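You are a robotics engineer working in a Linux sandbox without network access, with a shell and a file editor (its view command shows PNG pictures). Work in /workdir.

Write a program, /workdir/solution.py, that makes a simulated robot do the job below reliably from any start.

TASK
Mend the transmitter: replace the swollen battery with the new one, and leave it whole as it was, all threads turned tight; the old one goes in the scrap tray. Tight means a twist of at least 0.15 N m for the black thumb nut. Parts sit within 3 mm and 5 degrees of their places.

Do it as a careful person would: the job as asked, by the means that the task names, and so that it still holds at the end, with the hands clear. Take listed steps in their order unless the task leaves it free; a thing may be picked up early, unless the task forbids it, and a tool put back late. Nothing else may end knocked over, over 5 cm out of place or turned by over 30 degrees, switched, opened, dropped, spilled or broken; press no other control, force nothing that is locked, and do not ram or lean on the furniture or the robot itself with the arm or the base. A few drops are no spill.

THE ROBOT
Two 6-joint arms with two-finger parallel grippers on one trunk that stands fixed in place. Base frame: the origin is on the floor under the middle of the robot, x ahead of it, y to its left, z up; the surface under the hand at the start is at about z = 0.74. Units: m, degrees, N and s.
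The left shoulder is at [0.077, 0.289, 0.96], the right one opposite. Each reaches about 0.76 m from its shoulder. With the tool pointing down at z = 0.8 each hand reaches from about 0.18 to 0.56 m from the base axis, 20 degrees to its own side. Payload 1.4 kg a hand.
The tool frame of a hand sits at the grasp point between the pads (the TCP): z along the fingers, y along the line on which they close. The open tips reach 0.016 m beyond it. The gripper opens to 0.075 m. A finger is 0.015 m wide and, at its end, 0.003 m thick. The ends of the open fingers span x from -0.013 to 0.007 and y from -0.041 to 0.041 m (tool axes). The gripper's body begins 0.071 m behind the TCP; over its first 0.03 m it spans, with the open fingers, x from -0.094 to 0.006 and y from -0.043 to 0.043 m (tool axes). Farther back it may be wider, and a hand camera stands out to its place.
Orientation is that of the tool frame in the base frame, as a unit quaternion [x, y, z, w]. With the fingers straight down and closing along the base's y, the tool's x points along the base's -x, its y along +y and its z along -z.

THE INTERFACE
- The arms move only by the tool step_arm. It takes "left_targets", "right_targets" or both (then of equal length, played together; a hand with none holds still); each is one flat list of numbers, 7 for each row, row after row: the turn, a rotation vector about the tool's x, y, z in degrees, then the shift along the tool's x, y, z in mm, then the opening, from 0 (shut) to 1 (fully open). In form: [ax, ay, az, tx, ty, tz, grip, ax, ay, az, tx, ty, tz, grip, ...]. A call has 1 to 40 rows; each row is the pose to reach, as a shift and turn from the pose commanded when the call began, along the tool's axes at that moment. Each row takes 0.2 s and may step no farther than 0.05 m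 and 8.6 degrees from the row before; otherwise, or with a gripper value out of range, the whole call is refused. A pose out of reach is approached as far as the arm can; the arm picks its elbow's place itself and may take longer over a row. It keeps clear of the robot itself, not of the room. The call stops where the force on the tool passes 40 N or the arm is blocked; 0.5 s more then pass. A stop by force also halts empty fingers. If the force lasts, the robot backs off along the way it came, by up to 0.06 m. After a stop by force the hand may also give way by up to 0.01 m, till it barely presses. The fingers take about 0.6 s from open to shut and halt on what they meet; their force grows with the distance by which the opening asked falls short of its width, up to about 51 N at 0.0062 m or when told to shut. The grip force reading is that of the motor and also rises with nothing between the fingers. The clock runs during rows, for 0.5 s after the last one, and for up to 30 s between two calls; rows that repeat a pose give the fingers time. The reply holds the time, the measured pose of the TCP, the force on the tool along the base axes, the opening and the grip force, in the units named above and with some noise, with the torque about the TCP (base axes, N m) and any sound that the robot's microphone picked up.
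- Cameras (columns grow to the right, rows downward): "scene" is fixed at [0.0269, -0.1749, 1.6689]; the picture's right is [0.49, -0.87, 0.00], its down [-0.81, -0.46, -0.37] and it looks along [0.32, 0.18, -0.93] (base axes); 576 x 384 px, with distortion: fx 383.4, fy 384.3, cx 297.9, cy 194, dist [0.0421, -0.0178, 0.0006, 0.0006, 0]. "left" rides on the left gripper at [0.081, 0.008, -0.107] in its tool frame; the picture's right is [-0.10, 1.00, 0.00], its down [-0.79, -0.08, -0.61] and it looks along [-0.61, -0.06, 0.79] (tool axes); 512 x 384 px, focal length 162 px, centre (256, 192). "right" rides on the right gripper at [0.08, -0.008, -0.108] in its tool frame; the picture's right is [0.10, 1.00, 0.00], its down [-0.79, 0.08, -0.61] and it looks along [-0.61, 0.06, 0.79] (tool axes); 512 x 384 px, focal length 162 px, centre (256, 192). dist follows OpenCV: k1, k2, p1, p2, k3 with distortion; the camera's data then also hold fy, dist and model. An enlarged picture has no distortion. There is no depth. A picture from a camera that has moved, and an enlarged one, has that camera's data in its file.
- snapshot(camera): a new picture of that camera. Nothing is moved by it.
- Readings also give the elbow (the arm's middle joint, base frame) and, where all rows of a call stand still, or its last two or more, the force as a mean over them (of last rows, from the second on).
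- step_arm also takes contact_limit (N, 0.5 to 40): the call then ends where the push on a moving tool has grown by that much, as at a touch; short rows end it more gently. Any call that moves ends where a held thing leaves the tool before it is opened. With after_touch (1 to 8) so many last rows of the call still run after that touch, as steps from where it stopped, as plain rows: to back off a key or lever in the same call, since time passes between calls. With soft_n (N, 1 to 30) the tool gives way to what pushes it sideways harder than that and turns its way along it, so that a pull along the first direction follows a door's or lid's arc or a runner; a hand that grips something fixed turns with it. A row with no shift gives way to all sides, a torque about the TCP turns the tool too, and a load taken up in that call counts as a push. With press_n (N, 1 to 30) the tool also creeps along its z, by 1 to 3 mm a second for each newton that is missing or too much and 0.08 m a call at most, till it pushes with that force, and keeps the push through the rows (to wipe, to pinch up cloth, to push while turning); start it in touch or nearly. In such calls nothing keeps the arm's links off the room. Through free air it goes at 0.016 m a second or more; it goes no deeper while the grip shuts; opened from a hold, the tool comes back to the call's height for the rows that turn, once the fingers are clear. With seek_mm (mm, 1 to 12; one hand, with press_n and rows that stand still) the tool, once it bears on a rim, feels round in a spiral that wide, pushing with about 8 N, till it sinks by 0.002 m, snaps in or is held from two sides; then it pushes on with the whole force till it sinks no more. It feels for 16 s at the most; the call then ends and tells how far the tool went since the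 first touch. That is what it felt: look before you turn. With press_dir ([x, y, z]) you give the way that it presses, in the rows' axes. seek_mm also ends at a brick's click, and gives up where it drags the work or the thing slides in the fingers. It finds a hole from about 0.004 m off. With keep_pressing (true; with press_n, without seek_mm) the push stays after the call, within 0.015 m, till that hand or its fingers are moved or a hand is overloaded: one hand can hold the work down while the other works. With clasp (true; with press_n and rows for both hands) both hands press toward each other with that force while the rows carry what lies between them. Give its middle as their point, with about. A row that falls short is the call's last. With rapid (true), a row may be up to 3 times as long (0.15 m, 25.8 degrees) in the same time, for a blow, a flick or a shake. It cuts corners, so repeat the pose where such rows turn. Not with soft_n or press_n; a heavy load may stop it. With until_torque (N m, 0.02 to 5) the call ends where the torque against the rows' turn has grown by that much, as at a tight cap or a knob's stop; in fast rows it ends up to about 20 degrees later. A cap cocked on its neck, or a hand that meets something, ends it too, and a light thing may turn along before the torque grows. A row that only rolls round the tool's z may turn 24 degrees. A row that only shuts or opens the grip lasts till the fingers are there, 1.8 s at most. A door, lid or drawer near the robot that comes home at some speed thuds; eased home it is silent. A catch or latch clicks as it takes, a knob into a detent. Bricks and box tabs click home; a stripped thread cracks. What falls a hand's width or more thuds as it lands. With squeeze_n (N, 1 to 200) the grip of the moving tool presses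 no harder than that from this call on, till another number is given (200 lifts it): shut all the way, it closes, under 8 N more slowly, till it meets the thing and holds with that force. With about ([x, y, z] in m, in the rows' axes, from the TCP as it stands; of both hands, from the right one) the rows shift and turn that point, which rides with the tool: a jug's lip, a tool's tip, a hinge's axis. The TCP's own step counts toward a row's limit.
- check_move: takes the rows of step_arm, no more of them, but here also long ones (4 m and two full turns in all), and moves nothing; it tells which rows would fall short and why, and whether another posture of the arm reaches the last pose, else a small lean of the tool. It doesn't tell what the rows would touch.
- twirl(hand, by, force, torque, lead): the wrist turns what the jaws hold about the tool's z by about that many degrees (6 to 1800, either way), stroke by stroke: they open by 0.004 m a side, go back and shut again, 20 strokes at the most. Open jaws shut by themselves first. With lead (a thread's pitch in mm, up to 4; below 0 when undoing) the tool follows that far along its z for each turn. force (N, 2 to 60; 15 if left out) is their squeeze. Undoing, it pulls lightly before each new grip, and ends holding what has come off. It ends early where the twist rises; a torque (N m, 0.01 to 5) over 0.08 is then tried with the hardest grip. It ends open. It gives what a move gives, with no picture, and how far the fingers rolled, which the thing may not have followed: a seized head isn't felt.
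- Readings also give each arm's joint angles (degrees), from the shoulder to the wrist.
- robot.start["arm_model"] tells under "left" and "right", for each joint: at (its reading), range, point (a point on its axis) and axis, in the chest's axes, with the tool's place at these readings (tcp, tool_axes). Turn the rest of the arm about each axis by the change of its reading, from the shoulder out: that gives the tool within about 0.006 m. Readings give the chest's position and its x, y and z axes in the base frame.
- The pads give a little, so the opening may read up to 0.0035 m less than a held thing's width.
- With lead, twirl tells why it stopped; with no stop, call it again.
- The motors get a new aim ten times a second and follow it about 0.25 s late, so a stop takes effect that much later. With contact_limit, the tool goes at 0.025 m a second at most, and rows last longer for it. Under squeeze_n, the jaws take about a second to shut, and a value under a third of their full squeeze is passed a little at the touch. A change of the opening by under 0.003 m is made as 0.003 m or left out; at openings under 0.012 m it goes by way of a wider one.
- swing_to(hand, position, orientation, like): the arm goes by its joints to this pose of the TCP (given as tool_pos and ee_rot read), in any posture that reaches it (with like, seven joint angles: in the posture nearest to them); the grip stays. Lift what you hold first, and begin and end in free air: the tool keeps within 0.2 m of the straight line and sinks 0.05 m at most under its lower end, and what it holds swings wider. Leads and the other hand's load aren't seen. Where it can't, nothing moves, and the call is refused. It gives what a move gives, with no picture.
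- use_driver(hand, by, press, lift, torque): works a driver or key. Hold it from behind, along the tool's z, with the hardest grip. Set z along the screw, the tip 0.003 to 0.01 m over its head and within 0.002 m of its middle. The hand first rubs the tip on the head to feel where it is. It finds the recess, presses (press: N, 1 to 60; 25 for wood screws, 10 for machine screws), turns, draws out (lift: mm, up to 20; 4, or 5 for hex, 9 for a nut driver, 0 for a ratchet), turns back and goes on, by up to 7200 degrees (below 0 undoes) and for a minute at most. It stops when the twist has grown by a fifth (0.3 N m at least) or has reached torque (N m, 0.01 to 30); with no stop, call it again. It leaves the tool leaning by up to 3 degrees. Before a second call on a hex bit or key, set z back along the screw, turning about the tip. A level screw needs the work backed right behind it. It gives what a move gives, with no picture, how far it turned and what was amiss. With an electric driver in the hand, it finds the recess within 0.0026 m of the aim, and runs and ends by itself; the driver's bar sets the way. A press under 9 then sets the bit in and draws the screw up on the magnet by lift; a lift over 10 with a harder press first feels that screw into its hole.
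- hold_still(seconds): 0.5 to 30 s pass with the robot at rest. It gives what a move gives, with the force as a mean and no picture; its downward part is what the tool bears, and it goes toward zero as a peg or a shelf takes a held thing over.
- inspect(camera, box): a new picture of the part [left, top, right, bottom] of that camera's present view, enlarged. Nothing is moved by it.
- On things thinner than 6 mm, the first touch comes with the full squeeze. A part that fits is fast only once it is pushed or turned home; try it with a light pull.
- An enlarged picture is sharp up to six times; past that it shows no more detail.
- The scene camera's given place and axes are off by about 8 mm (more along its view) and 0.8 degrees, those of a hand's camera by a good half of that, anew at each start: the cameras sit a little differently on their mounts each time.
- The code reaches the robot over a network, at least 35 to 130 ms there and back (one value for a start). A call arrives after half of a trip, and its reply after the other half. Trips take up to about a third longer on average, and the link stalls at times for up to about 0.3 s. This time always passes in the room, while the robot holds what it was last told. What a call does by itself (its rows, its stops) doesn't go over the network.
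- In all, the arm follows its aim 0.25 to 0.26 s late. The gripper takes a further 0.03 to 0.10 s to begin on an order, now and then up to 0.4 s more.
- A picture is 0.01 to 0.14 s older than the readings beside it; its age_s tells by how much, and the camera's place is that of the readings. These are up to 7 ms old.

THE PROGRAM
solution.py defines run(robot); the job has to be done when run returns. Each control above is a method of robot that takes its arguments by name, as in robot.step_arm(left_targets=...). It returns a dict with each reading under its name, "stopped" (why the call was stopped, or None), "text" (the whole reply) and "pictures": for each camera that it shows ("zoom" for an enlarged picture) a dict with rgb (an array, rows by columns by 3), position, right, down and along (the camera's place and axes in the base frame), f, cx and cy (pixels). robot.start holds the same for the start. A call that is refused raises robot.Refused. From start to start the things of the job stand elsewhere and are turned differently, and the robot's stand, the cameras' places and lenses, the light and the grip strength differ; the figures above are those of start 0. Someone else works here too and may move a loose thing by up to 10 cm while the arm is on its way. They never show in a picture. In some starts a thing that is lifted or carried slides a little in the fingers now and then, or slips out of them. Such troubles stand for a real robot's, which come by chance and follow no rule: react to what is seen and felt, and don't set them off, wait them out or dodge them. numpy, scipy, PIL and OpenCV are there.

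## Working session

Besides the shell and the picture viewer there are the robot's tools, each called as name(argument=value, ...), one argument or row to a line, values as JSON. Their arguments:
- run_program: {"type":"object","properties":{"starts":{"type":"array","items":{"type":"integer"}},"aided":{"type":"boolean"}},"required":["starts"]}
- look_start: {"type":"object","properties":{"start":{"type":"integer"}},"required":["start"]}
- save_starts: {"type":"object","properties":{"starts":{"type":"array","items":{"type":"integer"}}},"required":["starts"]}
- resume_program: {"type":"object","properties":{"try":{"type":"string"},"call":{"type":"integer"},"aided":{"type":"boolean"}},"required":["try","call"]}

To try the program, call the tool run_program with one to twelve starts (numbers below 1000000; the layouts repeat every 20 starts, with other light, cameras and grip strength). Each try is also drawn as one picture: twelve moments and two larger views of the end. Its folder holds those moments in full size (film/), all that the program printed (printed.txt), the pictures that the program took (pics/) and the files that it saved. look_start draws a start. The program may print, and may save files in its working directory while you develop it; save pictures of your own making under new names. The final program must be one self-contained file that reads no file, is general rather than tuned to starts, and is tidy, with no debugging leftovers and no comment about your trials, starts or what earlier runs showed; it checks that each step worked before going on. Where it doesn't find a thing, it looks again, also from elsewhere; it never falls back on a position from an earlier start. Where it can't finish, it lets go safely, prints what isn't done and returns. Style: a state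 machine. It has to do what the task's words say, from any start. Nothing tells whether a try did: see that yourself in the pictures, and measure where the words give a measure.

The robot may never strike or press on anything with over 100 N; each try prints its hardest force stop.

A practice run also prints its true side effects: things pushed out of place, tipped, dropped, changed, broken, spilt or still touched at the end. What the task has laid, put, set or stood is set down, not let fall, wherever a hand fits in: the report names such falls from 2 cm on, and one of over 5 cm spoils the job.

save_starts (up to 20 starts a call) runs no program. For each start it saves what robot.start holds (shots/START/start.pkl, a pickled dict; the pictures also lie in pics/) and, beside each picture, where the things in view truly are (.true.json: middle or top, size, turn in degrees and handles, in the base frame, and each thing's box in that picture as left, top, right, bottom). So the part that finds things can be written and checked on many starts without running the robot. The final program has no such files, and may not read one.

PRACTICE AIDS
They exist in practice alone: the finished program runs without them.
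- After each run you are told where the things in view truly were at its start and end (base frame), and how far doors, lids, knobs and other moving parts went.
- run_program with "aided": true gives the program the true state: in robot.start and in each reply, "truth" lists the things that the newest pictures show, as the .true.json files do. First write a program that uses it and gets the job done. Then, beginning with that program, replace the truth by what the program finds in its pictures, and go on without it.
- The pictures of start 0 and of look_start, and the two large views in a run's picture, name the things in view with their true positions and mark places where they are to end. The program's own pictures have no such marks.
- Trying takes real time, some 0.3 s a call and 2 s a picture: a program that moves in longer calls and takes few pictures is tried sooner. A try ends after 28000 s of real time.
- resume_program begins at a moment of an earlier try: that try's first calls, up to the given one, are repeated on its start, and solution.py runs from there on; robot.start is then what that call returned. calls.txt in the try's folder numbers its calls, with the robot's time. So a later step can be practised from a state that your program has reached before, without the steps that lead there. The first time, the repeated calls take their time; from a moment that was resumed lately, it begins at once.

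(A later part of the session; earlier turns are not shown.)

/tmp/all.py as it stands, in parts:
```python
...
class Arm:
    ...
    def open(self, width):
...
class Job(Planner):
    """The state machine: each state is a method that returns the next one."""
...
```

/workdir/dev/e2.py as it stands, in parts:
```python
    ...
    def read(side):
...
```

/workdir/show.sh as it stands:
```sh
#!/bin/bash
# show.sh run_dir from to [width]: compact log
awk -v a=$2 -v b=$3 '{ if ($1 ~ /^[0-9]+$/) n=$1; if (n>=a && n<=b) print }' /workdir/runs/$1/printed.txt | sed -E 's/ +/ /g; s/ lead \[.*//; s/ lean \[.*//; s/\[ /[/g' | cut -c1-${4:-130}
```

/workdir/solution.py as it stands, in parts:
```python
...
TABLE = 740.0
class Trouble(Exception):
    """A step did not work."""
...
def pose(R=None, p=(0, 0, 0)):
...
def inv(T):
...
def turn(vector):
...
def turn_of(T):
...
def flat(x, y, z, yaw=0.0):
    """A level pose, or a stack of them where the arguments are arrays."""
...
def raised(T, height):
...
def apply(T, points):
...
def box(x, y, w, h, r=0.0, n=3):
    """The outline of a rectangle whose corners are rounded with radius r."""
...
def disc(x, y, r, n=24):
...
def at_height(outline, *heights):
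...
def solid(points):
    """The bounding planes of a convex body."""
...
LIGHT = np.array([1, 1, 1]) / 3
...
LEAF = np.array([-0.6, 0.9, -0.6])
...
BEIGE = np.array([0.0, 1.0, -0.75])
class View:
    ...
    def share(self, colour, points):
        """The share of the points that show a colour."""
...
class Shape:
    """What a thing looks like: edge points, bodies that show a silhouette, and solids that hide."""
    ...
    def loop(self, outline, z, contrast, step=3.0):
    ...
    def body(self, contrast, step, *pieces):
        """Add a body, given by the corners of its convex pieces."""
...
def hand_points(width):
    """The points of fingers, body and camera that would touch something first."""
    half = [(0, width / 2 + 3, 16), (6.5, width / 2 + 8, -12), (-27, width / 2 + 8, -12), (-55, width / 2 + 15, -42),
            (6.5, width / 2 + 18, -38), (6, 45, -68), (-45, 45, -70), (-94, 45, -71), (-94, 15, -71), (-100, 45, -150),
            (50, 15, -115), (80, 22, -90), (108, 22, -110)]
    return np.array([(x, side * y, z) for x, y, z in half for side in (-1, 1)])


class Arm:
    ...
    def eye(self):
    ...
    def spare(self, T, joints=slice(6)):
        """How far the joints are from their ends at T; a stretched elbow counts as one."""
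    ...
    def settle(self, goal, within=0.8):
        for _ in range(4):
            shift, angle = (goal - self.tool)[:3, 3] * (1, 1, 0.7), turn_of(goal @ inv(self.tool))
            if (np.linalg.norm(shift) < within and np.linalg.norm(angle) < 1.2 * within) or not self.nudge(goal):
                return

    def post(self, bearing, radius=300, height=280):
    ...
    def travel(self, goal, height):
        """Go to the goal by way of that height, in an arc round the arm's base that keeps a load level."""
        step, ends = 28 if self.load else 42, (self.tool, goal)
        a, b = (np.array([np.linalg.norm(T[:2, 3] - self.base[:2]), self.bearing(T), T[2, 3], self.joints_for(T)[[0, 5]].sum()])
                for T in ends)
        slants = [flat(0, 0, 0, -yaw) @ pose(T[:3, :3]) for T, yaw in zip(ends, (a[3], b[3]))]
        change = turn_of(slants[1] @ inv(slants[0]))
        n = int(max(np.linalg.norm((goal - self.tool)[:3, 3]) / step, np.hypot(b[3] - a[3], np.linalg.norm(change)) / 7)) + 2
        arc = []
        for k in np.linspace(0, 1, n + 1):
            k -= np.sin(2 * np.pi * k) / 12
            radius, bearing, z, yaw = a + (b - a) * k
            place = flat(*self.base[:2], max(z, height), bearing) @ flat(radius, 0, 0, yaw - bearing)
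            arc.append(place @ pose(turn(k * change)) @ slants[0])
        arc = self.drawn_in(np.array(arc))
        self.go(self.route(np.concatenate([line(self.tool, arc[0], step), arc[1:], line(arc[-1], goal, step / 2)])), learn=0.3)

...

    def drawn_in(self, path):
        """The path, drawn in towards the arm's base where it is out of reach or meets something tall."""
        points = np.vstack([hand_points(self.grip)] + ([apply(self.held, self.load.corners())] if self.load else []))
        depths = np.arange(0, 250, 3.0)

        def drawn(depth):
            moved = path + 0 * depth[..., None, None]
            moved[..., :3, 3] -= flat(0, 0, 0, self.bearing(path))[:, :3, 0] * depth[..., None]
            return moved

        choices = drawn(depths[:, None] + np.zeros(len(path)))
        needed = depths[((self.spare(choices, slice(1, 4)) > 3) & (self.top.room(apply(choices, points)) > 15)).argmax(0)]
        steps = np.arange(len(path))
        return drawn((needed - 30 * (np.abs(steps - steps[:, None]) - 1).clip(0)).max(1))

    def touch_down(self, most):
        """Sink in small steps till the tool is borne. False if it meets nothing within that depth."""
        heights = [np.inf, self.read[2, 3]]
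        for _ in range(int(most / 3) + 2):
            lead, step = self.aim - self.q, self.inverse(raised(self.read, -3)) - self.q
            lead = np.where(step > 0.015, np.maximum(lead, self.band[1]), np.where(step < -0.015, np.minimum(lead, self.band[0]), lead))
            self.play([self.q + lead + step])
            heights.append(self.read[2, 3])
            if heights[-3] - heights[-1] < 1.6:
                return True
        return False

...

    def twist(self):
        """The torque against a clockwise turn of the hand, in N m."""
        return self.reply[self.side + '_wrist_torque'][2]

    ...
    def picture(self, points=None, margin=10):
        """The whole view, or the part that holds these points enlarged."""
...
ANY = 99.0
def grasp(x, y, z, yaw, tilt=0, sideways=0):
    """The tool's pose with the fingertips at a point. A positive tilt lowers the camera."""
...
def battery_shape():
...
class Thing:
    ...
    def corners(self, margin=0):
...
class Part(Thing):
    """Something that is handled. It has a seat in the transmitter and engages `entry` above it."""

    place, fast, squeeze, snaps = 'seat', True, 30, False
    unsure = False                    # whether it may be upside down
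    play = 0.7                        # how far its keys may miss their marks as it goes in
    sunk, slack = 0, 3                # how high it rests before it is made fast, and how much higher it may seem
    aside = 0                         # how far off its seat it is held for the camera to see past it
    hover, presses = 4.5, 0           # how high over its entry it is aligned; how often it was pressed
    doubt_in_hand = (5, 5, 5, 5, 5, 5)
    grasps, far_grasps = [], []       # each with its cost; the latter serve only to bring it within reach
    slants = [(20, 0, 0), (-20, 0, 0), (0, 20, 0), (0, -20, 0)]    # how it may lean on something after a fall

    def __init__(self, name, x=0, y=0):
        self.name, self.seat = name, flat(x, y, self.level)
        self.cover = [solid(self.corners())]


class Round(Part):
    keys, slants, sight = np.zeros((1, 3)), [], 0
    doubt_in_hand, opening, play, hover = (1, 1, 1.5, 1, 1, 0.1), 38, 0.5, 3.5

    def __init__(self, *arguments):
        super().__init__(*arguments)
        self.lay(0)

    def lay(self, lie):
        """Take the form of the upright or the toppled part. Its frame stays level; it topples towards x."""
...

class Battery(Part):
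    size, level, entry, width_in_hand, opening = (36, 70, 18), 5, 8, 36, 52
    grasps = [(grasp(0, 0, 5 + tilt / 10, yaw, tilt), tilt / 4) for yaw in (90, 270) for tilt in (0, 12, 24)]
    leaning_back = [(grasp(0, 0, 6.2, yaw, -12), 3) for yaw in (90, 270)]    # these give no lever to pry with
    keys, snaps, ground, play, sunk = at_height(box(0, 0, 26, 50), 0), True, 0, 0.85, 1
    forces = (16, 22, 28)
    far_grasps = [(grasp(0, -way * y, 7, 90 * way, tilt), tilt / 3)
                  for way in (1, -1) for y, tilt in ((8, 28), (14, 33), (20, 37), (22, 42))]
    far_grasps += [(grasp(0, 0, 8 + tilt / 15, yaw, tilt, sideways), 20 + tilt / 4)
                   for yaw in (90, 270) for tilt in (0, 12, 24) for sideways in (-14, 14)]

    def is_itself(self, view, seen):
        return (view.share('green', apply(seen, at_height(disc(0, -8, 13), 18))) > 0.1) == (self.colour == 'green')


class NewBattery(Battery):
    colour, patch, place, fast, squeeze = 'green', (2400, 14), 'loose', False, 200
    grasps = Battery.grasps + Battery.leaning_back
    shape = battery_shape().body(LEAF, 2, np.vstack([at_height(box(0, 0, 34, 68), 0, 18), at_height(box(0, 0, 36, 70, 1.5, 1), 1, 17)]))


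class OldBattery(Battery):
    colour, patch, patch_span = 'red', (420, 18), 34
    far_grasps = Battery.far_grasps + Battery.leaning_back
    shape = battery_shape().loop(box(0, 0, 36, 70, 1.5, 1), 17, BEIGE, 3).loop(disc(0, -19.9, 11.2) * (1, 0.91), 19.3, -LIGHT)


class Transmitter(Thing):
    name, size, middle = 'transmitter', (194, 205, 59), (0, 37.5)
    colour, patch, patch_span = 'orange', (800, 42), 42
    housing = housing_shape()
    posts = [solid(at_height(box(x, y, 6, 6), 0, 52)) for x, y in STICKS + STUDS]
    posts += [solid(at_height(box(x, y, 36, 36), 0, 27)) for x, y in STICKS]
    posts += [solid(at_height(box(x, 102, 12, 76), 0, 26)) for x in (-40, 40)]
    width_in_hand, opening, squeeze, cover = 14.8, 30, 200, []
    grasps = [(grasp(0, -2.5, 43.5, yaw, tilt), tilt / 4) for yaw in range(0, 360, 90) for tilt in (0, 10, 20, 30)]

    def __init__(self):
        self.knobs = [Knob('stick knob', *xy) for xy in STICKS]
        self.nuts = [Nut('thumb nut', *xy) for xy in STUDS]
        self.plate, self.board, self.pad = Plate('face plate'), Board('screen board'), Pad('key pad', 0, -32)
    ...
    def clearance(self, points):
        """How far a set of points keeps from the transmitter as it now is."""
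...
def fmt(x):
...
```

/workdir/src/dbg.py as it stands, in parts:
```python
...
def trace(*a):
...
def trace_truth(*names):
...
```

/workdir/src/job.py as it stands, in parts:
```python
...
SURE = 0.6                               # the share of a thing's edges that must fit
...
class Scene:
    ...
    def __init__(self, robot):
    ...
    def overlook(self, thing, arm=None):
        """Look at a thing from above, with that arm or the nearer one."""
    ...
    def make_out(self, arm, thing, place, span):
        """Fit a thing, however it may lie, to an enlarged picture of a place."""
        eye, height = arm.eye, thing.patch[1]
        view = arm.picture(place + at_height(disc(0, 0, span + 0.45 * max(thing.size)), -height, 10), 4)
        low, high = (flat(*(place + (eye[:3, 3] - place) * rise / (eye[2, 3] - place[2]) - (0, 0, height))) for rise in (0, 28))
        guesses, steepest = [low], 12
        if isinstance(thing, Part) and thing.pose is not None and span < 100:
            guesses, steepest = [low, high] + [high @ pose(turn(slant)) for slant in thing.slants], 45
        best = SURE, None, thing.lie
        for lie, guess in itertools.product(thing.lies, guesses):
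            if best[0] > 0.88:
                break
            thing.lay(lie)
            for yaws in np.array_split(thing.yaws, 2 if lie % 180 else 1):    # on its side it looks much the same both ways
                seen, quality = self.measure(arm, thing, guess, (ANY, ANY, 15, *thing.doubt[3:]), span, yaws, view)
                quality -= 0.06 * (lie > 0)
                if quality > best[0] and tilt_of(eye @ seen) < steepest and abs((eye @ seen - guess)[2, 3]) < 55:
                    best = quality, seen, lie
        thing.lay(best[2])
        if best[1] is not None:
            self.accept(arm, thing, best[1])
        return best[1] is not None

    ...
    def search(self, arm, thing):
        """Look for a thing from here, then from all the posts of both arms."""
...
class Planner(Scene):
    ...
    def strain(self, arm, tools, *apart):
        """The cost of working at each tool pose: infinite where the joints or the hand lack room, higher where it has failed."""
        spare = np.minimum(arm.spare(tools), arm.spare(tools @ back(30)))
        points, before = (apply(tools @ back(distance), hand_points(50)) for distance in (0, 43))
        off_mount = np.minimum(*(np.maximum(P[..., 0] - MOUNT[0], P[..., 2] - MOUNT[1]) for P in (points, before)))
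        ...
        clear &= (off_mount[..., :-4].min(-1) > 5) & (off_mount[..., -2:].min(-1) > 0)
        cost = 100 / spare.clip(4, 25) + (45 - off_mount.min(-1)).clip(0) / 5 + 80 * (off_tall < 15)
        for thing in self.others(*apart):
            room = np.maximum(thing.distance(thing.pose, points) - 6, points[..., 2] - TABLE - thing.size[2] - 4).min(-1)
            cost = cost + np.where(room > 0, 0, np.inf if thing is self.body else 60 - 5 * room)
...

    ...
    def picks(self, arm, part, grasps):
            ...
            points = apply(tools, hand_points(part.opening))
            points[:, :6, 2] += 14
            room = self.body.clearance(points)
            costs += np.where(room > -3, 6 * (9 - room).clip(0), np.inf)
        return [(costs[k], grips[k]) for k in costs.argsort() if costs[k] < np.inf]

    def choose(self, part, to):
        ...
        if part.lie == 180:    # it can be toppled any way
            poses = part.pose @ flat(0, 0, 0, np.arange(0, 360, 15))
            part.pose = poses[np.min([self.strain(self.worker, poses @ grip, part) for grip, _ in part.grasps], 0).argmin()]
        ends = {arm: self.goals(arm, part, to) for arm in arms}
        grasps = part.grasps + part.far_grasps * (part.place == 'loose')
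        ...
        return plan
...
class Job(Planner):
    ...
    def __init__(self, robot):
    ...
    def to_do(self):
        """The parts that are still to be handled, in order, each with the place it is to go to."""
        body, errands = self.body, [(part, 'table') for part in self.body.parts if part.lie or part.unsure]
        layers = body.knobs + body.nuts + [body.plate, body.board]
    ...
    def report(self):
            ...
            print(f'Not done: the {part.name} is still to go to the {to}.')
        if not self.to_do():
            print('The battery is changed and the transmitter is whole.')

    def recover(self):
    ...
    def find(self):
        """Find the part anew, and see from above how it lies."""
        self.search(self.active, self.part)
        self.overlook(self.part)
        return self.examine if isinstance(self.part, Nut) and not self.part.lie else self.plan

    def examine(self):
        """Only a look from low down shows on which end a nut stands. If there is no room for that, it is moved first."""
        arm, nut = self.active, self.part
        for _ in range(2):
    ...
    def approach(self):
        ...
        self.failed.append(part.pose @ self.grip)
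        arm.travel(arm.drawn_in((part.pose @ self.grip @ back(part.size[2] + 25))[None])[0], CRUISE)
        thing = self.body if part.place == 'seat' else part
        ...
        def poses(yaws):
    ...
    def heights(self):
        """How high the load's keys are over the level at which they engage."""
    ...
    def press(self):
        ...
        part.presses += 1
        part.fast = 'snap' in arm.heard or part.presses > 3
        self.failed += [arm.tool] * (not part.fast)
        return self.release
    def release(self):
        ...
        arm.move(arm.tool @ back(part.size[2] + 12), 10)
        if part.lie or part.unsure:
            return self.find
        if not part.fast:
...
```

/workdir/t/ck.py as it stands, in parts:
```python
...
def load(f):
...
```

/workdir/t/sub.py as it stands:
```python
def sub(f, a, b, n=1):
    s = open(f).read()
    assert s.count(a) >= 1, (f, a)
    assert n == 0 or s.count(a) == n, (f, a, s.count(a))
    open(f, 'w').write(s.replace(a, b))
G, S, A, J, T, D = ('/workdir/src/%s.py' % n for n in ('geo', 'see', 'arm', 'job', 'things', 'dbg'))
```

```bash
cd /workdir && ./show.sh 043_start113 300 400 130 | grep -E "==|fit new|##|truth|^[a-z]" | cut -c1-120 | head -90
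```

```text
 302 fit new battery q=0.94 d [-2.7 -1.5 0.6] [-0. -0.2 0.3] at [382.8 2.6 741.9 y-179.7 t0.4]
 302 == plan t=455 cpu=28 new battery table
 302 == approach t=455 cpu=28 new battery seat
 304 fit new battery q=0.89 d [0.2 -1.9 -0.8] [-0.2 1.6 1.4] at [382.8 4.3 739.2 y-178.2 t1.6]
 304 == pick t=457 cpu=29 new battery seat
 306 fit new battery q=0.98 d [-0.5 -0.6 1.7] [-1.6 -0.5 -0.5] at [381.5 4.7 741.7 y-178.7 t1.7]
 309 == lift t=462 cpu=29 new battery seat
 311 fit new battery q=0.93 d [0.5 -0.1 -0.9] [1.5 0.5 0.6] at [379.9 3.5 750.0 y-178.1 t1.1]
 311 == carry t=464 cpu=29 new battery seat
 312 ## step_arm ['stopped in row 15 (left hand): the held thing left the tool; the commanded pose is now the measured o
carry: the new battery has left the fingers
 313 == recover t=469 cpu=29 new battery seat
 315 == find t=471 cpu=29 new battery seat
 317 fit new battery q=0.67 d [-0.8 -0.5 4.2] [-1.1 -0. -9.8] at [422.4 54.7 744.2 y-9.8 t1.1]
 317 fit new battery q=0.66 d [17.1 -16.2 -23.7] [0.1 1.4 170.3] at [422.3 54.7 744.3 y170.3 t1.0]
 317 fit new battery q=0.36 d [11.5 -17.6 -9.3] [-4.2 1.5 0.7] at [416.7 57.6 753.3 y1.2 t15.9]
 317 fit new battery q=0.66 d [17.5 -7.3 -28.4] [17.7 1.3 -10.5] at [422.7 54.4 743.8 y-10.5 t2.3]
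 317 fit new battery q=0.53 d [-3.4 -10.3 0.9] [0.8 -2.7 169.6] at [402.4 60.7 770.0 y169.0 t20.5]
 317 fit new battery q=0.50 d [11.1 -16.9 -30.7] [-3.2 -0.3 -8.5] at [426.1 54.0 743.0 y-9.0 t20.3]
 320 fit new battery q=0.71 d [-0.1 -2.4 1.3] [-2.1 1.3 -10.4] at [419.3 47.2 741.3 y-10.4 t2.4]
 320 fit new battery q=0.73 d [7.6 -9.8 -26.6] [1.7 2.8 169.6] at [419.3 47.3 741.4 y169.6 t2.2]
 320 fit new battery q=0.49 d [6.2 -11. -12.7] [-2.8 -8. -5.3] at [417.9 51.0 752.3 y-7.6 t18.5]
 320 fit new battery q=0.73 d [7.5 -0.4 -26.7] [-0.2 -24.5 167.5] at [419.2 47.5 743.0 y169.5 t3.9]
 320 fit new battery q=0.62 d [11.1 -8.5 -18.8] [-1.5 -1.5 169.2] at [415.7 48.5 746.6 y168.6 t18.9]
 320 fit new battery q=0.61 d [1.9 -11.5 -37.1] [5.2 3.9 170.7] at [426.2 45.5 733.8 y170.3 t16.5]
 320 == plan t=485 cpu=53 new battery seat
 320 == approach t=485 cpu=55 new battery seat
 322 fit new battery q=0.71 d [5.6 -3.5 -3.6] [-0.6 2.2 0.4] at [417.5 56.0 736.4 y170.1 t2.3]
 323 fit new battery q=0.71 d [5.4 -3.4 -3.5] [-0.6 2.9 0.5] at [417.7 55.9 736.5 y170.2 t2.9]
 323 == pick t=503 cpu=56 new battery seat
 325 fit new battery q=0.69 d [-1.2 -1.2 0.7] [-1.7 -0.8 -0.5] at [416.0 56.7 740.7 y169.6 t1.8]
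 326 fit new battery q=0.70 d [-1. 0.1 -1.5] [0.7 0.1 0.1] at [415.6 55.5 738.5 y170.2 t0.7]
 332 == lift t=515 cpu=57 new battery seat
 334 fit new battery q=0.62 d [-0.4 -2.3 2.2] [-1.7 -0.3 0.4] at [414.9 59.4 754.2 y170.6 t2.1]
 334 == carry t=516 cpu=58 new battery seat
 336 fit new battery q=0.63 d [0.8 1.1 -3.6] [3.9 -0.8 -0.7] at [322.4 172.2 782.6 y-91.8 t3.5]
 337 == insert t=522 cpu=58 new battery seat
 338 ## step_arm ['stopped in row 3 (left hand): the held thing left the tool; the commanded pose is now the measured on
insert: the new battery has left the fingers
 339 == recover t=525 cpu=58 new battery seat
 341 == find t=528 cpu=58 new battery seat
 343 fit new battery q=0.65 d [4. 0. 4.7] [7.7 7.1 89.4] at [324.9 173.1 744.7 y89.6 t9.4]
 343 fit new battery q=0.65 d [12.2 -0.9 -21.5] [-0.2 -1.2 89.7] at [322.6 173.3 746.5 y89.7 t1.1]
 343 fit new battery q=0.53 d [13.9 -8.2 -24.2] [-11.3 5.1 91.2] at [324.3 174.8 742.5 y91.2 t10.5]
 343 fit new battery q=0.53 d [13.5 4.6 -24.8] [3.6 -7.2 88.3] at [324.0 170.1 743.1 y88.5 t13.3]
 343 fit new battery q=0.64 d [20.9 -1.2 -16.2] [-7.7 -7.4 89. ] at [324.5 173.0 745.7 y89.3 t10.3]
 343 fit new battery q=0.51 d [14.4 -3. 4.5] [-1.6 -0. -91.2] at [322.4 171.3 777.2 y-91.4 t19.0]
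 346 fit new battery q=0.77 d [3. -1.6 3. ] [-5.2 1.3 89.6] at [321.0 170.5 743.0 y89.6 t4.8]
 346 fit new battery q=0.68 d [5.7 -5.5 -20.3] [-2.9 8.5 88.7] at [318.6 170.8 747.7 y89.1 t8.1]
 346 fit new battery q=0.64 d [8.4 -12.7 -27.2] [5.4 -9.1 90.6] at [321.3 173.7 738.1 y91.1 t29.4]
 346 fit new battery q=0.74 d [8.2 0.6 -25.4] [3.5 -7.6 88.9] at [321.1 168.2 743.9 y89.2 t13.2]
 346 fit new battery q=0.65 d [15.9 -6. -20.9] [-12.4 -5.9 87.3] at [320.7 170.3 742.9 y88.8 t9.4]
 346 fit new battery q=0.47 d [2.6 -4.7 -23.6] [0.9 4.8 93.1] at [323.4 171.6 746.7 y92.2 t16.7]
 346 == plan t=542 cpu=81 new battery seat
 346 == approach t=542 cpu=82 new battery table
 350 fit new battery q=0.58 d [17.2 9.7 8.7] [1. -1.3 -2.5] at [311.1 188.3 750.0 y87.1 t3.2]
 351 fit new battery q=0.71 d [16.9 9.5 9.2] [3.1 -0.2 -1.8] at [311.3 188.1 750.5 y87.7 t3.9]
 351 == pick t=568 cpu=84 new battery table
 353 fit new battery q=0.71 d [-0.7 0. -3.7] [-1.2 -1.4 0.2] at [311.2 187.1 746.9 y88.0 t2.6]
 354 fit new battery q=0.67 d [-0.7 -0.1 -3.8] [-2.5 -1.6 0.5] at [311.3 187.1 746.8 y88.2 t3.1]
 363 == lift t=583 cpu=85 new battery table
 365 fit new battery q=0.51 d [-0.1 -2.1 1.2] [-1.1 -0.1 -0.1] at [314.7 182.4 758.1 y87.8 t3.2]
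 366 fit new battery q=0.56 d [0.5 -2.4 2. ] [-0.7 -2.5 -0. ] at [315.1 183.1 758.9 y87.9 t0.9]
 368 == carry t=584 cpu=86 new battery table
 370 fit new battery q=0.60 d [0.2 0.1 -0.3] [-2.1 0.4 -0.3] at [417.2 -104.7 772.4 y28.8 t1.9]
 370 == set_down t=590 cpu=86 new battery table
 379 == release t=598 cpu=87 new battery table
 382 fit new battery q=0.67 d [-0.7 0.7 3.6] [-1.8 0.1 1.4] at [410.4 -116.6 732.0 y31.7 t3.9]
 383 fit new battery q=0.67 d [-0.7 0.2 4.4] [-2.3 0.1 1.5] at [410.6 -116.9 732.7 y31.7 t4.3]
 383 == plan t=601 cpu=88 new battery table
 383 == approach t=601 cpu=89 new battery seat
 386 fit new battery q=0.86 d [-2.5 -8.3 1.3] [1.7 -2.2 -0.7] at [412.1 -121.9 741.3 y31.0 t2.8]
 386 == pick t=613 cpu=89 new battery seat
 388 fit new battery q=0.78 d [-0.1 -0.8 0.4] [-0.5 -0.8 -0. ] at [411.4 -125.4 740.4 y31.0 t0.9]
 394 == lift t=622 cpu=90 new battery seat
 396 fit new battery q=0.61 d [-0.2 0.3 -1.7] [5.8 -0.1 0.7] at [408.3 -126.1 752.6 y31.7 t5.9]
 396 == carry t=624 cpu=90 new battery seat
 399 fit new battery q=0.82 d [0.2 2.2 1.7] [-5. -0.4 0.1] at [309.6 185.7 788.0 y-92.0 t6.2]
 400 == insert t=636 cpu=91 new battery seat
```

```bash
cd /workdir && ./show.sh 043_start113 845 1060 130 | grep -E "==|dipped|sunk|##|truth|seating|^[a-z]" | cut -c1-120 | head -90
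```

```text
 845 == release t=916 cpu=107 new battery seat
 849 seating new battery [0.3 -0.5 -0.6] [0.3 0.1 0.4]
 truth new battery [325. 170. 754.] yaw -96.0 tilt 180 rel [-0. -0.7 14. ]
 849 == plan t=918 cpu=108 new battery seat
 849 == approach t=918 cpu=109 new battery seat
 853 == regrip t=934 cpu=110 new battery seat
 863 == press t=946 cpu=110 new battery seat
 truth new battery [325. 170. 754.] yaw -96.0 tilt 180 rel [-0. -0.7 14. ]
 truth new battery [325. 170. 754.] yaw -96.0 tilt 180 rel [-0. -0.7 14. ]
 truth new battery [325. 170. 754.] yaw -96.0 tilt 180 rel [-0. -0.7 14. ]
 872 == release t=951 cpu=110 new battery seat
 878 == plan t=954 cpu=111 new battery seat
 878 == approach t=954 cpu=112 new battery table
 883 == pick t=970 cpu=114 new battery table
 893 == lift t=982 cpu=114 new battery table
 898 == carry t=984 cpu=116 new battery table
 901 == set_down t=990 cpu=117 new battery table
 906 == release t=995 cpu=117 new battery table
 909 == plan t=997 cpu=117 new battery table
 909 == approach t=997 cpu=119 new battery seat
 912 == pick t=1001 cpu=120 new battery seat
 923 == lift t=1015 cpu=121 new battery seat
 925 == carry t=1017 cpu=122 new battery seat
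 928 == insert t=1022 cpu=122 new battery seat
 truth new battery [325. 172. 766.] yaw -96.0 tilt 179 rel [-2. -0.9 26. ]
 947 dipped [0.3 -0.3 3.9 y-0.2 t1.0] [-4.5 -4.1 -3.7 -4.1]
 truth new battery [325. 169. 758.] yaw -96.0 tilt 180 rel [1. -0.6 18. ]
 952 sunk [0.2 0.5 0.4 y-0.2 t0.4]
 truth new battery [326. 169. 754.] yaw -96.0 tilt 179 rel [0.9 0.4 14. ]
 953 == press t=1035 cpu=123 new battery seat
 truth new battery [326. 170. 755.] yaw -96.0 tilt 178 rel [-0.1 0.3 15. ]
 truth new battery [326. 170. 754.] yaw -96.0 tilt 178 rel [-0.1 0.3 14. ]
 truth new battery [326. 170. 755.] yaw -96.0 tilt 178 rel [-0.1 0.3 15. ]
 962 == release t=1042 cpu=123 new battery seat
 968 == plan t=1045 cpu=125 new battery seat
 968 == approach t=1045 cpu=126 new battery table
 973 == plan t=1061 cpu=127 new battery table
 973 == approach t=1061 cpu=128 new battery table
 976 == pick t=1067 cpu=130 new battery table
 984 == lift t=1077 cpu=131 new battery table
 988 == carry t=1078 cpu=131 new battery table
 990 == set_down t=1085 cpu=132 new battery table
 994 == release t=1088 cpu=132 new battery table
 998 == plan t=1091 cpu=133 new battery table
 998 == approach t=1091 cpu=134 new battery seat
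1001 == pick t=1096 cpu=135 new battery seat
1008 == lift t=1105 cpu=136 new battery seat
1010 == carry t=1106 cpu=137 new battery seat
1013 == insert t=1112 cpu=137 new battery seat
 truth new battery [327. 169. 765.] yaw -96.0 tilt 179 rel [0.8 1.4 25. ]
1039 dipped [-0.1 -0.5 3.4 y0.3 t0.4] [-4.8 -4.6 -4.4 -4.6]
 truth new battery [325. 170. 757.] yaw -96.0 tilt 180 rel [-0. -0.7 17. ]
1045 sunk [-0.3 -0.5 0.1 y-0.2 t0.2]
 truth new battery [325. 170. 754.] yaw -96.0 tilt 180 rel [-0. -0.7 14. ]
1046 == press t=1130 cpu=138 new battery seat
 truth new battery [325. 170. 754.] yaw -96.0 tilt 180 rel [-0. -0.7 14. ]
 truth new battery [325. 170. 754.] yaw -96.0 tilt 180 rel [-0. -0.7 14. ]
 truth new battery [325. 170. 754.] yaw -96.0 tilt 180 rel [-0. -0.7 14. ]
1055 == release t=1136 cpu=139 new battery seat
1057 == plan t=1139 cpu=139 new battery seat
1057 == approach t=1139 cpu=139 screen board seat
1059 == pick t=1144 cpu=139 screen board seat
```

```bash
cd /workdir && for d in runs/0*; do if ! grep -q INJECT $d/printed.txt 2>/dev/null; then grep -H "has left the fingers" $d/printed.txt 2>/dev/null | sed 's/runs.//; s/.printed.txt//'; fi; done | awk -F: '{print $1, $2, $3}' | sed 's/has left the fingers//' | sort | uniq -c; echo; for d in runs/0*; do grep -l "== report\|is whole\|Not done" $d/printed.txt 2>/dev/null; done | wc -l
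python3 - <<'E'
import cv2, numpy as np, pickle
L = pickle.load(open('runs/043_start113/log.pkl','rb'))
ims=[]
for c in (304, 317, 320, 322, 326, 334, 382, 388, 849):
    r=[r for r in L if r['call']==c and r['name']=='new battery'][0]
    im=cv2.resize(cv2.imdecode(r['rgb'],1)[...,::-1],(400,300),interpolation=cv2.INTER_AREA); cv2.putText(im,str(c),(5,20),0,0.7,(0,255,255),2); ims.append(im)
cv2.imwrite('m.png', np.vstack([np.hstack(ims[i:i+3]) for i in (0,3,6)]))
E
```

```text
      1 024_start6 carry  the new battery 
      1 034_start105 carry  the face plate 
      1 034_start105 carry  the new battery 
      1 035_start110 carry  the screen board 
      1 035_start111 carry  the new battery 
      1 035_start113 carry  the screen board 
      1 036_start105 lift  the face plate 
      1 036_start113 lift  the screen board 
      1 039_start113 carry  the face plate 
      1 039_start113 carry  the thumb nut 
      1 039_start118 carry  the face plate 
      1 043_start113 carry  the new battery 
      1 043_start113 insert  the new battery 
      1 043_start133 carry  the face plate 

80
```

View /workdir/m.png

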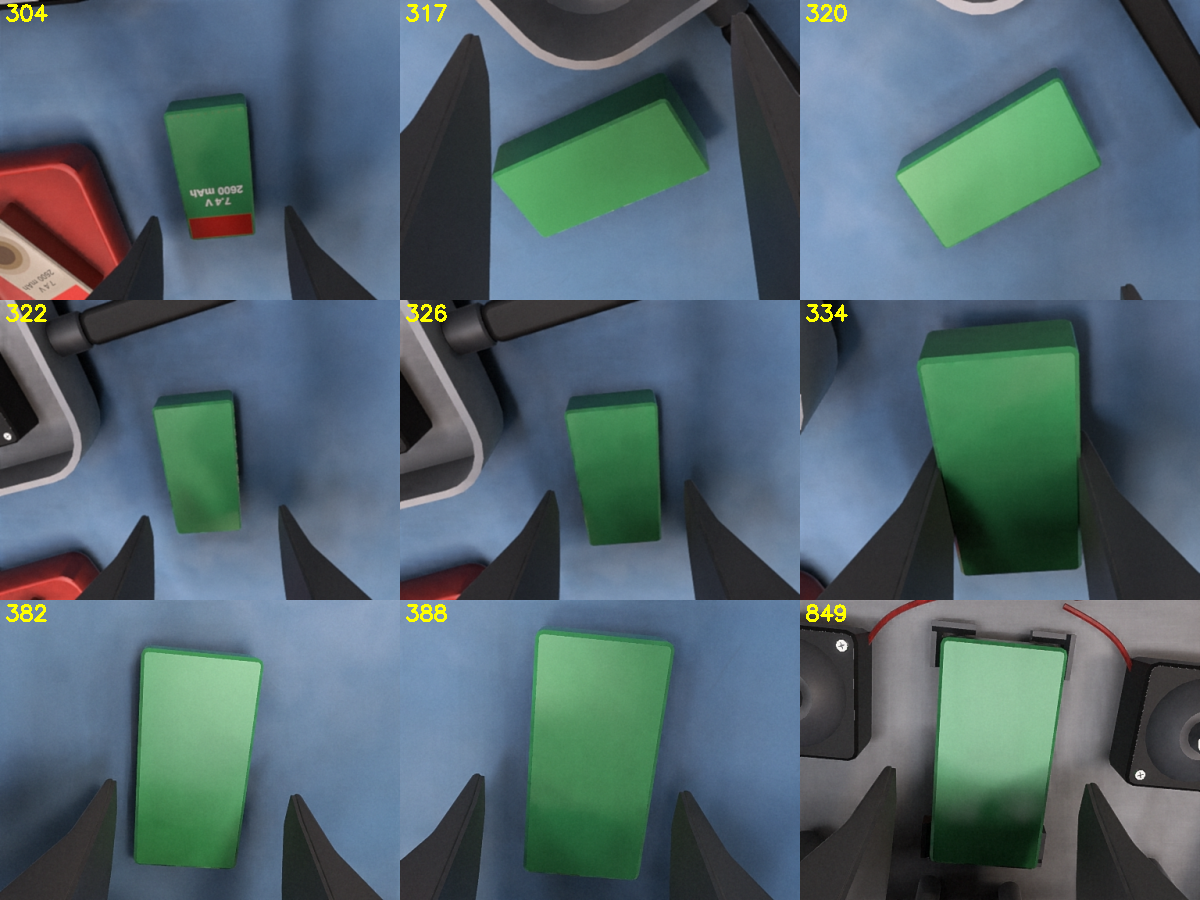

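```bash
cd /workdir && python3 - <<'E'
exec(open('t/sub.py').read())
# --- arm
sub(A, "(-27, width / 2 + 8, -12), (-55, width / 2 + 15, -42),\n            (6.5, width / 2 + 18, -38), (6, 45, -68), (-45, 45, -70), (-94, 45, -71), (-94, 15, -71), (-100, 45, -150),\n            (50, 15, -115), (80, 22, -90), (108, 22, -110)]",
       "(-27, width / 2 + 8, -12), (-37, width / 2 + 10, -23),\n            (-55, width / 2 + 15, -42), (6.5, width / 2 + 18, -38), (6, 45, -68), (-45, 45, -70), (-94, 45, -71), (-94, 15, -71),\n            (-100, 45, -150), (50, 15, -115), (80, 22, -90), (108, 22, -110)]")
sub(A, """        for _ in range(4):
            shift, angle = (goal - self.tool)[:3, 3] * (1, 1, 0.7), turn_of(goal @ inv(self.tool))
""", """        for _ in range(4):
            shift, angle = (goal - self.tool)[:3, 3] * (1, 1, 0.7), turn_of(goal @ inv(self.tool))
            if shift[2] < -1.5 and self.support() > 8:
                raise Trouble(f'the {self.side} hand is held up by something')
""")
sub(A, """            if heights[-3] - heights[-1] < 1.6:
                return True""", """            if heights[-3] - heights[-1] < 1.6 or self.support() > 15:
                return True""")
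sub(A, """    def twist(self):""", """    def support(self):
        \"\"\"The upward force on the tool, in N.\"\"\"
        return self.reply[self.side + '_ft_force'][2]

    def twist(self):""")
sub(A, """        arc = self.drawn_in(np.array(arc))
""", """        arc = self.drawn_in(raised(arc, (height - 26 - apply(np.array(arc), self.outline())[..., 2].min(1)).clip(0)))
""")
sub(A, """    def drawn_in(self, path):
        \"\"\"The path, drawn in towards the arm's base where it is out of reach or meets something tall.\"\"\"
        points = np.vstack([hand_points(self.grip)] + ([apply(self.held, self.load.corners())] if self.load else []))
        depths = np.arange(0, 250, 3.0)
""", """    def outline(self):
        \"\"\"The outermost points of the hand and its load.\"\"\"
        return np.vstack([hand_points(self.grip)] + ([apply(self.held, self.load.corners())] if self.load else []))

    def drawn_in(self, path):
        \"\"\"The path, drawn in towards the arm's base where it is out of reach or meets something tall.\"\"\"
        points, depths = self.outline(), np.arange(0, 250, 3.0)
""")
# --- things
s = open(T).read()
a, b = s.index('class Battery(Part):'), s.index('class Transmitter(Thing):')
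s = s[:a] + '''class Battery(Part):
    size, level, entry = (36, 70, 18), 5, 8
    keys, snaps, ground, play, sunk, forces = at_height(box(0, 0, 26, 50), 0), True, 0, 0.85, 1, (16, 22, 28)
    lies = {0: (0, 0, 0), 180: (180, 0, 0), 90: (90, 0, 0), 270: (0, 90, 0)}    # upright, upside down, on its end, on its side
    case = np.vstack([at_height(box(0, 0, 34, 68), 0, 18), at_height(box(0, 0, 36, 70, 1.5, 1), 1, 17)])
    plain = [(grasp(0, 0, 5 + tilt / 10, yaw, tilt), tilt / 4) for yaw in (90, 270) for tilt in (0, 12, 24)]
    leaning_back = [(grasp(0, 0, 6.2, yaw, -12), 3) for yaw in (90, 270)]
    stretching = [(grasp(0, -way * y, 7, 90 * way, tilt), tilt / 3)
                  for way in (1, -1) for y, tilt in ((8, 28), (14, 33), (20, 37), (22, 42))]
    stretching += [(grasp(0, 0, 8 + tilt / 15, yaw, tilt, sideways), 20 + tilt / 4)
                   for yaw in (90, 270) for tilt in (0, 12, 24) for sideways in (-14, 14)]

    def lay(self, lie):
        """Take the form of the upright or the toppled battery. Its frame stays level."""
        kind, R = type(self), turn(self.lies[lie])
        width, _, height = np.abs(R @ kind.size)
        self.lie, self.tumble = lie, pose(R, (0, 0, height / 2)) @ flat(0, 0, -9)
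        self.size, self.patch = (round(width), 70, round(height)), (kind.patch[0], kind.patch[1] + height / 2 - 9)
        self.width_in_hand, self.opening, self.cover = width, width + 16, [solid(self.corners())]
        self.shape = Shape().body(self.contrast, 2, apply(self.tumble, self.case)) if lie else self.upright
        self.doubt, self.sight = ((ANY, ANY, 3, 2, 2, ANY), 0) if lie else (kind.doubt, kind.sight)
        self.grasps = [(raised(grip, height - 18), cost) for grip, cost in self.plain]
        self.far_grasps = self.leaning_back + self.stretching if height < 19 else []

    def is_itself(self, view, seen):
        """Green is the new one. Only the upper face has a red band, at one end."""
        T = seen @ self.tumble
        rise = (inv(T)[2, 3] - 9) / np.linalg.norm(T[:3, 3])
        middle, ends = (apply(T, at_height(spots, 18 * (rise > 0)))
                        for spots in (disc(0, -8, 13), np.vstack([disc(0, 27, 5), disc(0, -27, 5)])))
        right_face = view.share('green', ends) < 0.8 if rise > 0 else view.share('red', ends) < 0.1
        return (view.share('green', middle) > 0.1) == (self.colour == 'green') and (right_face or abs(rise) < 0.2)


class NewBattery(Battery):
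    colour, patch, contrast, place, fast, squeeze = 'green', (2400, 14), LEAF, 'loose', False, 200
    upright = battery_shape().body(LEAF, 2, Battery.case)

    def lay(self, lie):
        """A toppled one is righted by quarter turns towards y, by way of its end."""
        super().lay(lie)
        length, height = 18 if lie == 90 else 70, self.size[2]
        if lie:
            self.far_grasps = [(grip, cost + 25) for grip, cost in self.grasps + self.far_grasps]
            self.grasps = [(grasp(0, min(0, 13 - length / 2), height - 11, 90 * np.sign(tilt), tilt), 0)
                           for tilt in ((60, -48) if lie == 90 else (42, -30))]
            self.righting = pose(turn([-90, 0, 0]), (0, 0, length / 2)) @ flat(0, 0, -height / 2)
        else:
            self.grasps, self.far_grasps, self.righting = self.plain + self.leaning_back, self.stretching, np.eye(4)


class OldBattery(Battery):
    colour, patch, contrast, patch_span = 'red', (420, 18), BEIGE, 34
    upright = battery_shape().loop(box(0, 0, 36, 70, 1.5, 1), 17, BEIGE, 3).loop(disc(0, -19.9, 11.2) * (1, 0.91), 19.3, -LIGHT)
    amiss = False                     # it goes to the tray however it lies


''' + s[b:]
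open(T, 'w').write(s)
sub(T, """        self.name, self.seat = name, flat(x, y, self.level)
        self.cover = [solid(self.corners())]
""", """        self.name, self.seat = name, flat(x, y, self.level)
        self.cover, self.depth = [solid(self.corners())], self.size[2]    # the fingers go down that far round it
        self.lay(0)

    @property
    def amiss(self):
        \"\"\"Whether it is toppled, or may be.\"\"\"
        return self.lie or self.unsure
""")
sub(T, """    def __init__(self, *arguments):
        super().__init__(*arguments)
        self.lay(0)

""", "")
# --- job
sub(J, """        eye, height = arm.eye, thing.patch[1]
        view = arm.picture(place + at_height(disc(0, 0, span + 0.45 * max(thing.size)), -height, 10), 4)
        low, high = (flat(*(place + (eye[:3, 3] - place) * rise / (eye[2, 3] - place[2]) - (0, 0, height))) for rise in (0, 28))
        guesses, steepest = [low], 12
        if isinstance(thing, Part) and thing.pose is not None and span < 100:
            guesses, steepest = [low, high] + [high @ pose(turn(slant)) for slant in thing.slants], 45
        best = SURE, None, thing.lie
        for lie, guess in itertools.product(thing.lies, guesses):
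            if best[0] > 0.88:
                break
            thing.lay(lie)
""", """        eye, level = arm.eye, [(0, 0, 0)]
        view = arm.picture(place + at_height(disc(0, 0, span + 0.45 * max(thing.size)), -thing.patch[1], 10), 4)
        ways, steepest = itertools.product(thing.lies, [0], level), 12
        if isinstance(thing, Part) and thing.pose is not None and span < 100:
            ways, steepest = [*itertools.product(thing.lies, [0, 28], level), *itertools.product([0], [28], thing.slants)], 45
        best, ray = (SURE, None, thing.lie), (eye[:3, 3] - place) / (eye[2, 3] - place[2])
        for lie, rise, slant in ways:
            if best[0] > 0.88:
                break
            thing.lay(lie)
            guess = flat(*(place + ray * (TABLE + rise + thing.patch[1] - place[2]))[:2], TABLE + rise) @ pose(turn(slant))
""")
sub(J, """        cost = 100 / spare.clip(4, 25) + (45 - off_mount.min(-1)).clip(0) / 5 + 80 * (off_tall < 15)
""", """        cost = 100 / spare.clip(4, 25) + (45 - off_mount.min(-1)).clip(0) / 5 + 80 * (off_tall < 15)
        points = np.concatenate([points, before[..., -2:, :]], -2)
""")
sub(J, """            points[:, :6, 2] += 14
            room = self.body.clearance(points)
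            costs += np.where(room > -3, 6 * (9 - room).clip(0), np.inf)""", """            points[:, :2, 2] += 14    # the tips may stand on the transmitter
            room = self.body.clearance(points)
            costs += np.where(room > -12, 6 * (9 - room).clip(0), np.inf)""")
sub(J, """            poses = part.pose @ flat(0, 0, 0, np.arange(0, 360, 15))
            part.pose = poses[np.min([self.strain(self.worker, poses @ grip, part) for grip, _ in part.grasps], 0).argmin()]
""", """            poses = part.pose @ flat(0, 0, 0, np.arange(0, 360, 15 if isinstance(part, Round) else 180))
            part.pose = poses[np.min([self.strain(arm, poses @ grip, part) for arm in arms for grip, _ in part.grasps], 0).argmin()]
""")
sub(J, "for part in self.body.parts if part.lie or part.unsure]", "for part in self.body.parts if part.amiss]")
sub(J, """        \"\"\"Find the part anew, and see from above how it lies.\"\"\"
        self.search(self.active, self.part)
        self.overlook(self.part)
""", """        self.search(self.active, self.part)
        return self.behold

    def behold(self):
        \"\"\"See from above how the part lies.\"\"\"
        self.overlook(self.part)
""")
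sub(J, """        if part.lie or part.unsure:
            return self.find""", """        if part.amiss:
            return self.behold""")
sub(J, "part.size[2]", "part.depth", 0)
sub(J, """        part.fast = 'snap' in arm.heard or part.presses > 3
""", """        part.silent = 'snap' not in arm.heard
        part.fast = not part.silent or part.presses > 3
""")
sub(J, """        if not self.to_do():
            print('The battery is changed and the transmitter is whole.')
""", """        silent = [part for part in self.body.parts if part.silent and part.fast]
        for part in silent:
            print(f'Not sure: the {part.name} lies in its seat, but it was not heard to snap home.')
        if not self.to_do() and not silent:
            print('The battery is changed and the transmitter is whole.')
""")
sub(T, """    unsure = False                    # whether it may be upside down
""", """    unsure, silent = False, False     # whether it may be upside down; whether it failed to snap
""")
E
grep -n "size\[2\]\|depth" src/job.py; ./build.sh && python3 -c "
exec(open('/workdir/solution.py').read())
t=Transmitter()
for b in (t.new,t.old):
  for lie in b.lies:
    b.lay(lie); print(b.name, lie, b.size, b.patch, b.width_in_hand, len(b.grasps), len(b.far_grasps), [fmt(b.righting @ g) for g,_ in b.grasps[:2]])
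"
```

```text
152:            depth = (TABLE + height - eye[2, 3]) / min(way[2], -1e-3)
153:            place = eye[:3, 3] + depth * way
154:            if (depth * np.linalg.norm(way) < within and 0.3 < size * depth ** 2 / abs(way[2]) / area < 3
223:            room = np.maximum(thing.distance(thing.pose, points) - 6, points[..., 2] - TABLE - thing.size[2] - 4).min(-1)
527:        arm.travel(arm.drawn_in((part.pose @ self.grip @ back(part.depth + 25))[None])[0], CRUISE)
566:            self.reach(arm, part, self.grip, part.depth, 0)
570:            self.reach(arm, part, self.grip, part.depth)
590:        self.reach(arm, part, self.grip @ pose(None, (5, 0, 0)), part.depth, part.ground)
774:        self.reach(self.arm, self.part, raised(self.grip, 3), self.part.depth)
796:        arm.move(arm.tool @ back(part.depth + 12), 10)
new battery 0 (36, 70, 18) (2400, np.float64(14.0)) 36.0 8 20 ['[-0.0 -0.0 21.0 y-90.0 t0.0]', '[-0.0 -3.3 21.9 y-90.0 t12.0]']
new battery 180 (36, 70, 18) (2400, np.float64(13.999999999999996)) 36.0 2 28 ['[-0.0 9.9 67.7 y-90.0 t48.0]', '[0.0 11.9 65.0 y90.0 t60.0]']
new battery 90 (36, 70, 70) (2400, np.float64(40.0)) 36.0 2 6 ['[-0.0 32.0 22.9 y-90.0 t30.0]', '[0.0 34.7 20.9 y90.0 t42.0]']
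new battery 270 (18, 70, 36) (2400, np.float64(23.0)) 18.000000000000004 2 6 ['[-0.0 18.9 67.7 y-90.0 t48.0]', '[0.0 20.9 65.0 y90.0 t60.0]']
swollen battery 0 (36, 70, 18) (420, np.float64(18.0)) 36.0 6 22 ['[-0.0 -0.0 21.0 y-90.0 t0.0]', '[-0.0 -3.3 21.9 y-90.0 t12.0]']
swollen battery 180 (36, 70, 18) (420, np.float64(17.999999999999996)) 36.0 6 22 ['[-0.0 -0.0 21.0 y-90.0 t0.0]', '[-0.0 -3.3 21.9 y-90.0 t12.0]']
swollen battery 90 (36, 70, 70) (420, np.float64(44.0)) 36.0 6 0 ['[-0.0 -0.0 73.0 y-90.0 t0.0]', '[-0.0 -3.3 73.9 y-90.0 t12.0]']
swollen battery 270 (18, 70, 36) (420, np.float64(27.0)) 18.000000000000004 6 0 ['[-0.0 -0.0 39.0 y-90.0 t0.0]', '[-0.0 -3.3 39.9 y-90.0 t12.0]']
```

```bash
cd /workdir && cat > x/flip.py <<'E'
import sys
PAD = 1500
_plan, _itself, _behold = Job.plan, Battery.is_itself, Job.behold
class Fl: script = ['up', 'over', 'free', 'up', 'side', 'free']; blind = False
Battery.is_itself = lambda self, view, seen: Fl.blind or _itself(self, view, seen)
def behold(self):
    Fl.blind = False; nxt = _behold(self); trace('LIE', self.part.lie, self.part.pose); trace_truth('new', '-'); return nxt
def plan(self):
    n = self.body.new
    self.to_do = lambda: [(n, 'table')]
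    if Fl.script and Fl.script[0] == 'free' and not n.lie: Fl.script.pop(0)
    if not Fl.script: raise SystemExit
    s = Fl.script[0]
    if s != 'free' and not Fl.blind:
        Fl.script.pop(0); Fl.blind = True; trace('INJECT', s)
        if s == 'up': n.lay(180)
        if s == 'over': n.pose = n.pose @ flat(0, 0, 0, 180)
        if s == 'side':
            n.width_in_hand, n.opening = 18, 34
            F = flat(0, 0, 0, 90)
            n.grasps = [(F @ g, c) for g, c in n.grasps]
            n.righting = pose(turn([-90, 0, 0]), (0, 0, 18)) @ flat(0, 0, -35) @ inv(F)
    nxt = _plan(self)
    del self.to_do
    return nxt
Job.plan, Job.behold = plan, behold
STOP = lambda job, name: job.troubles >= 5 or job.errands > 22
E
./build.sh x/flip.py
```

```text
(no output)
```

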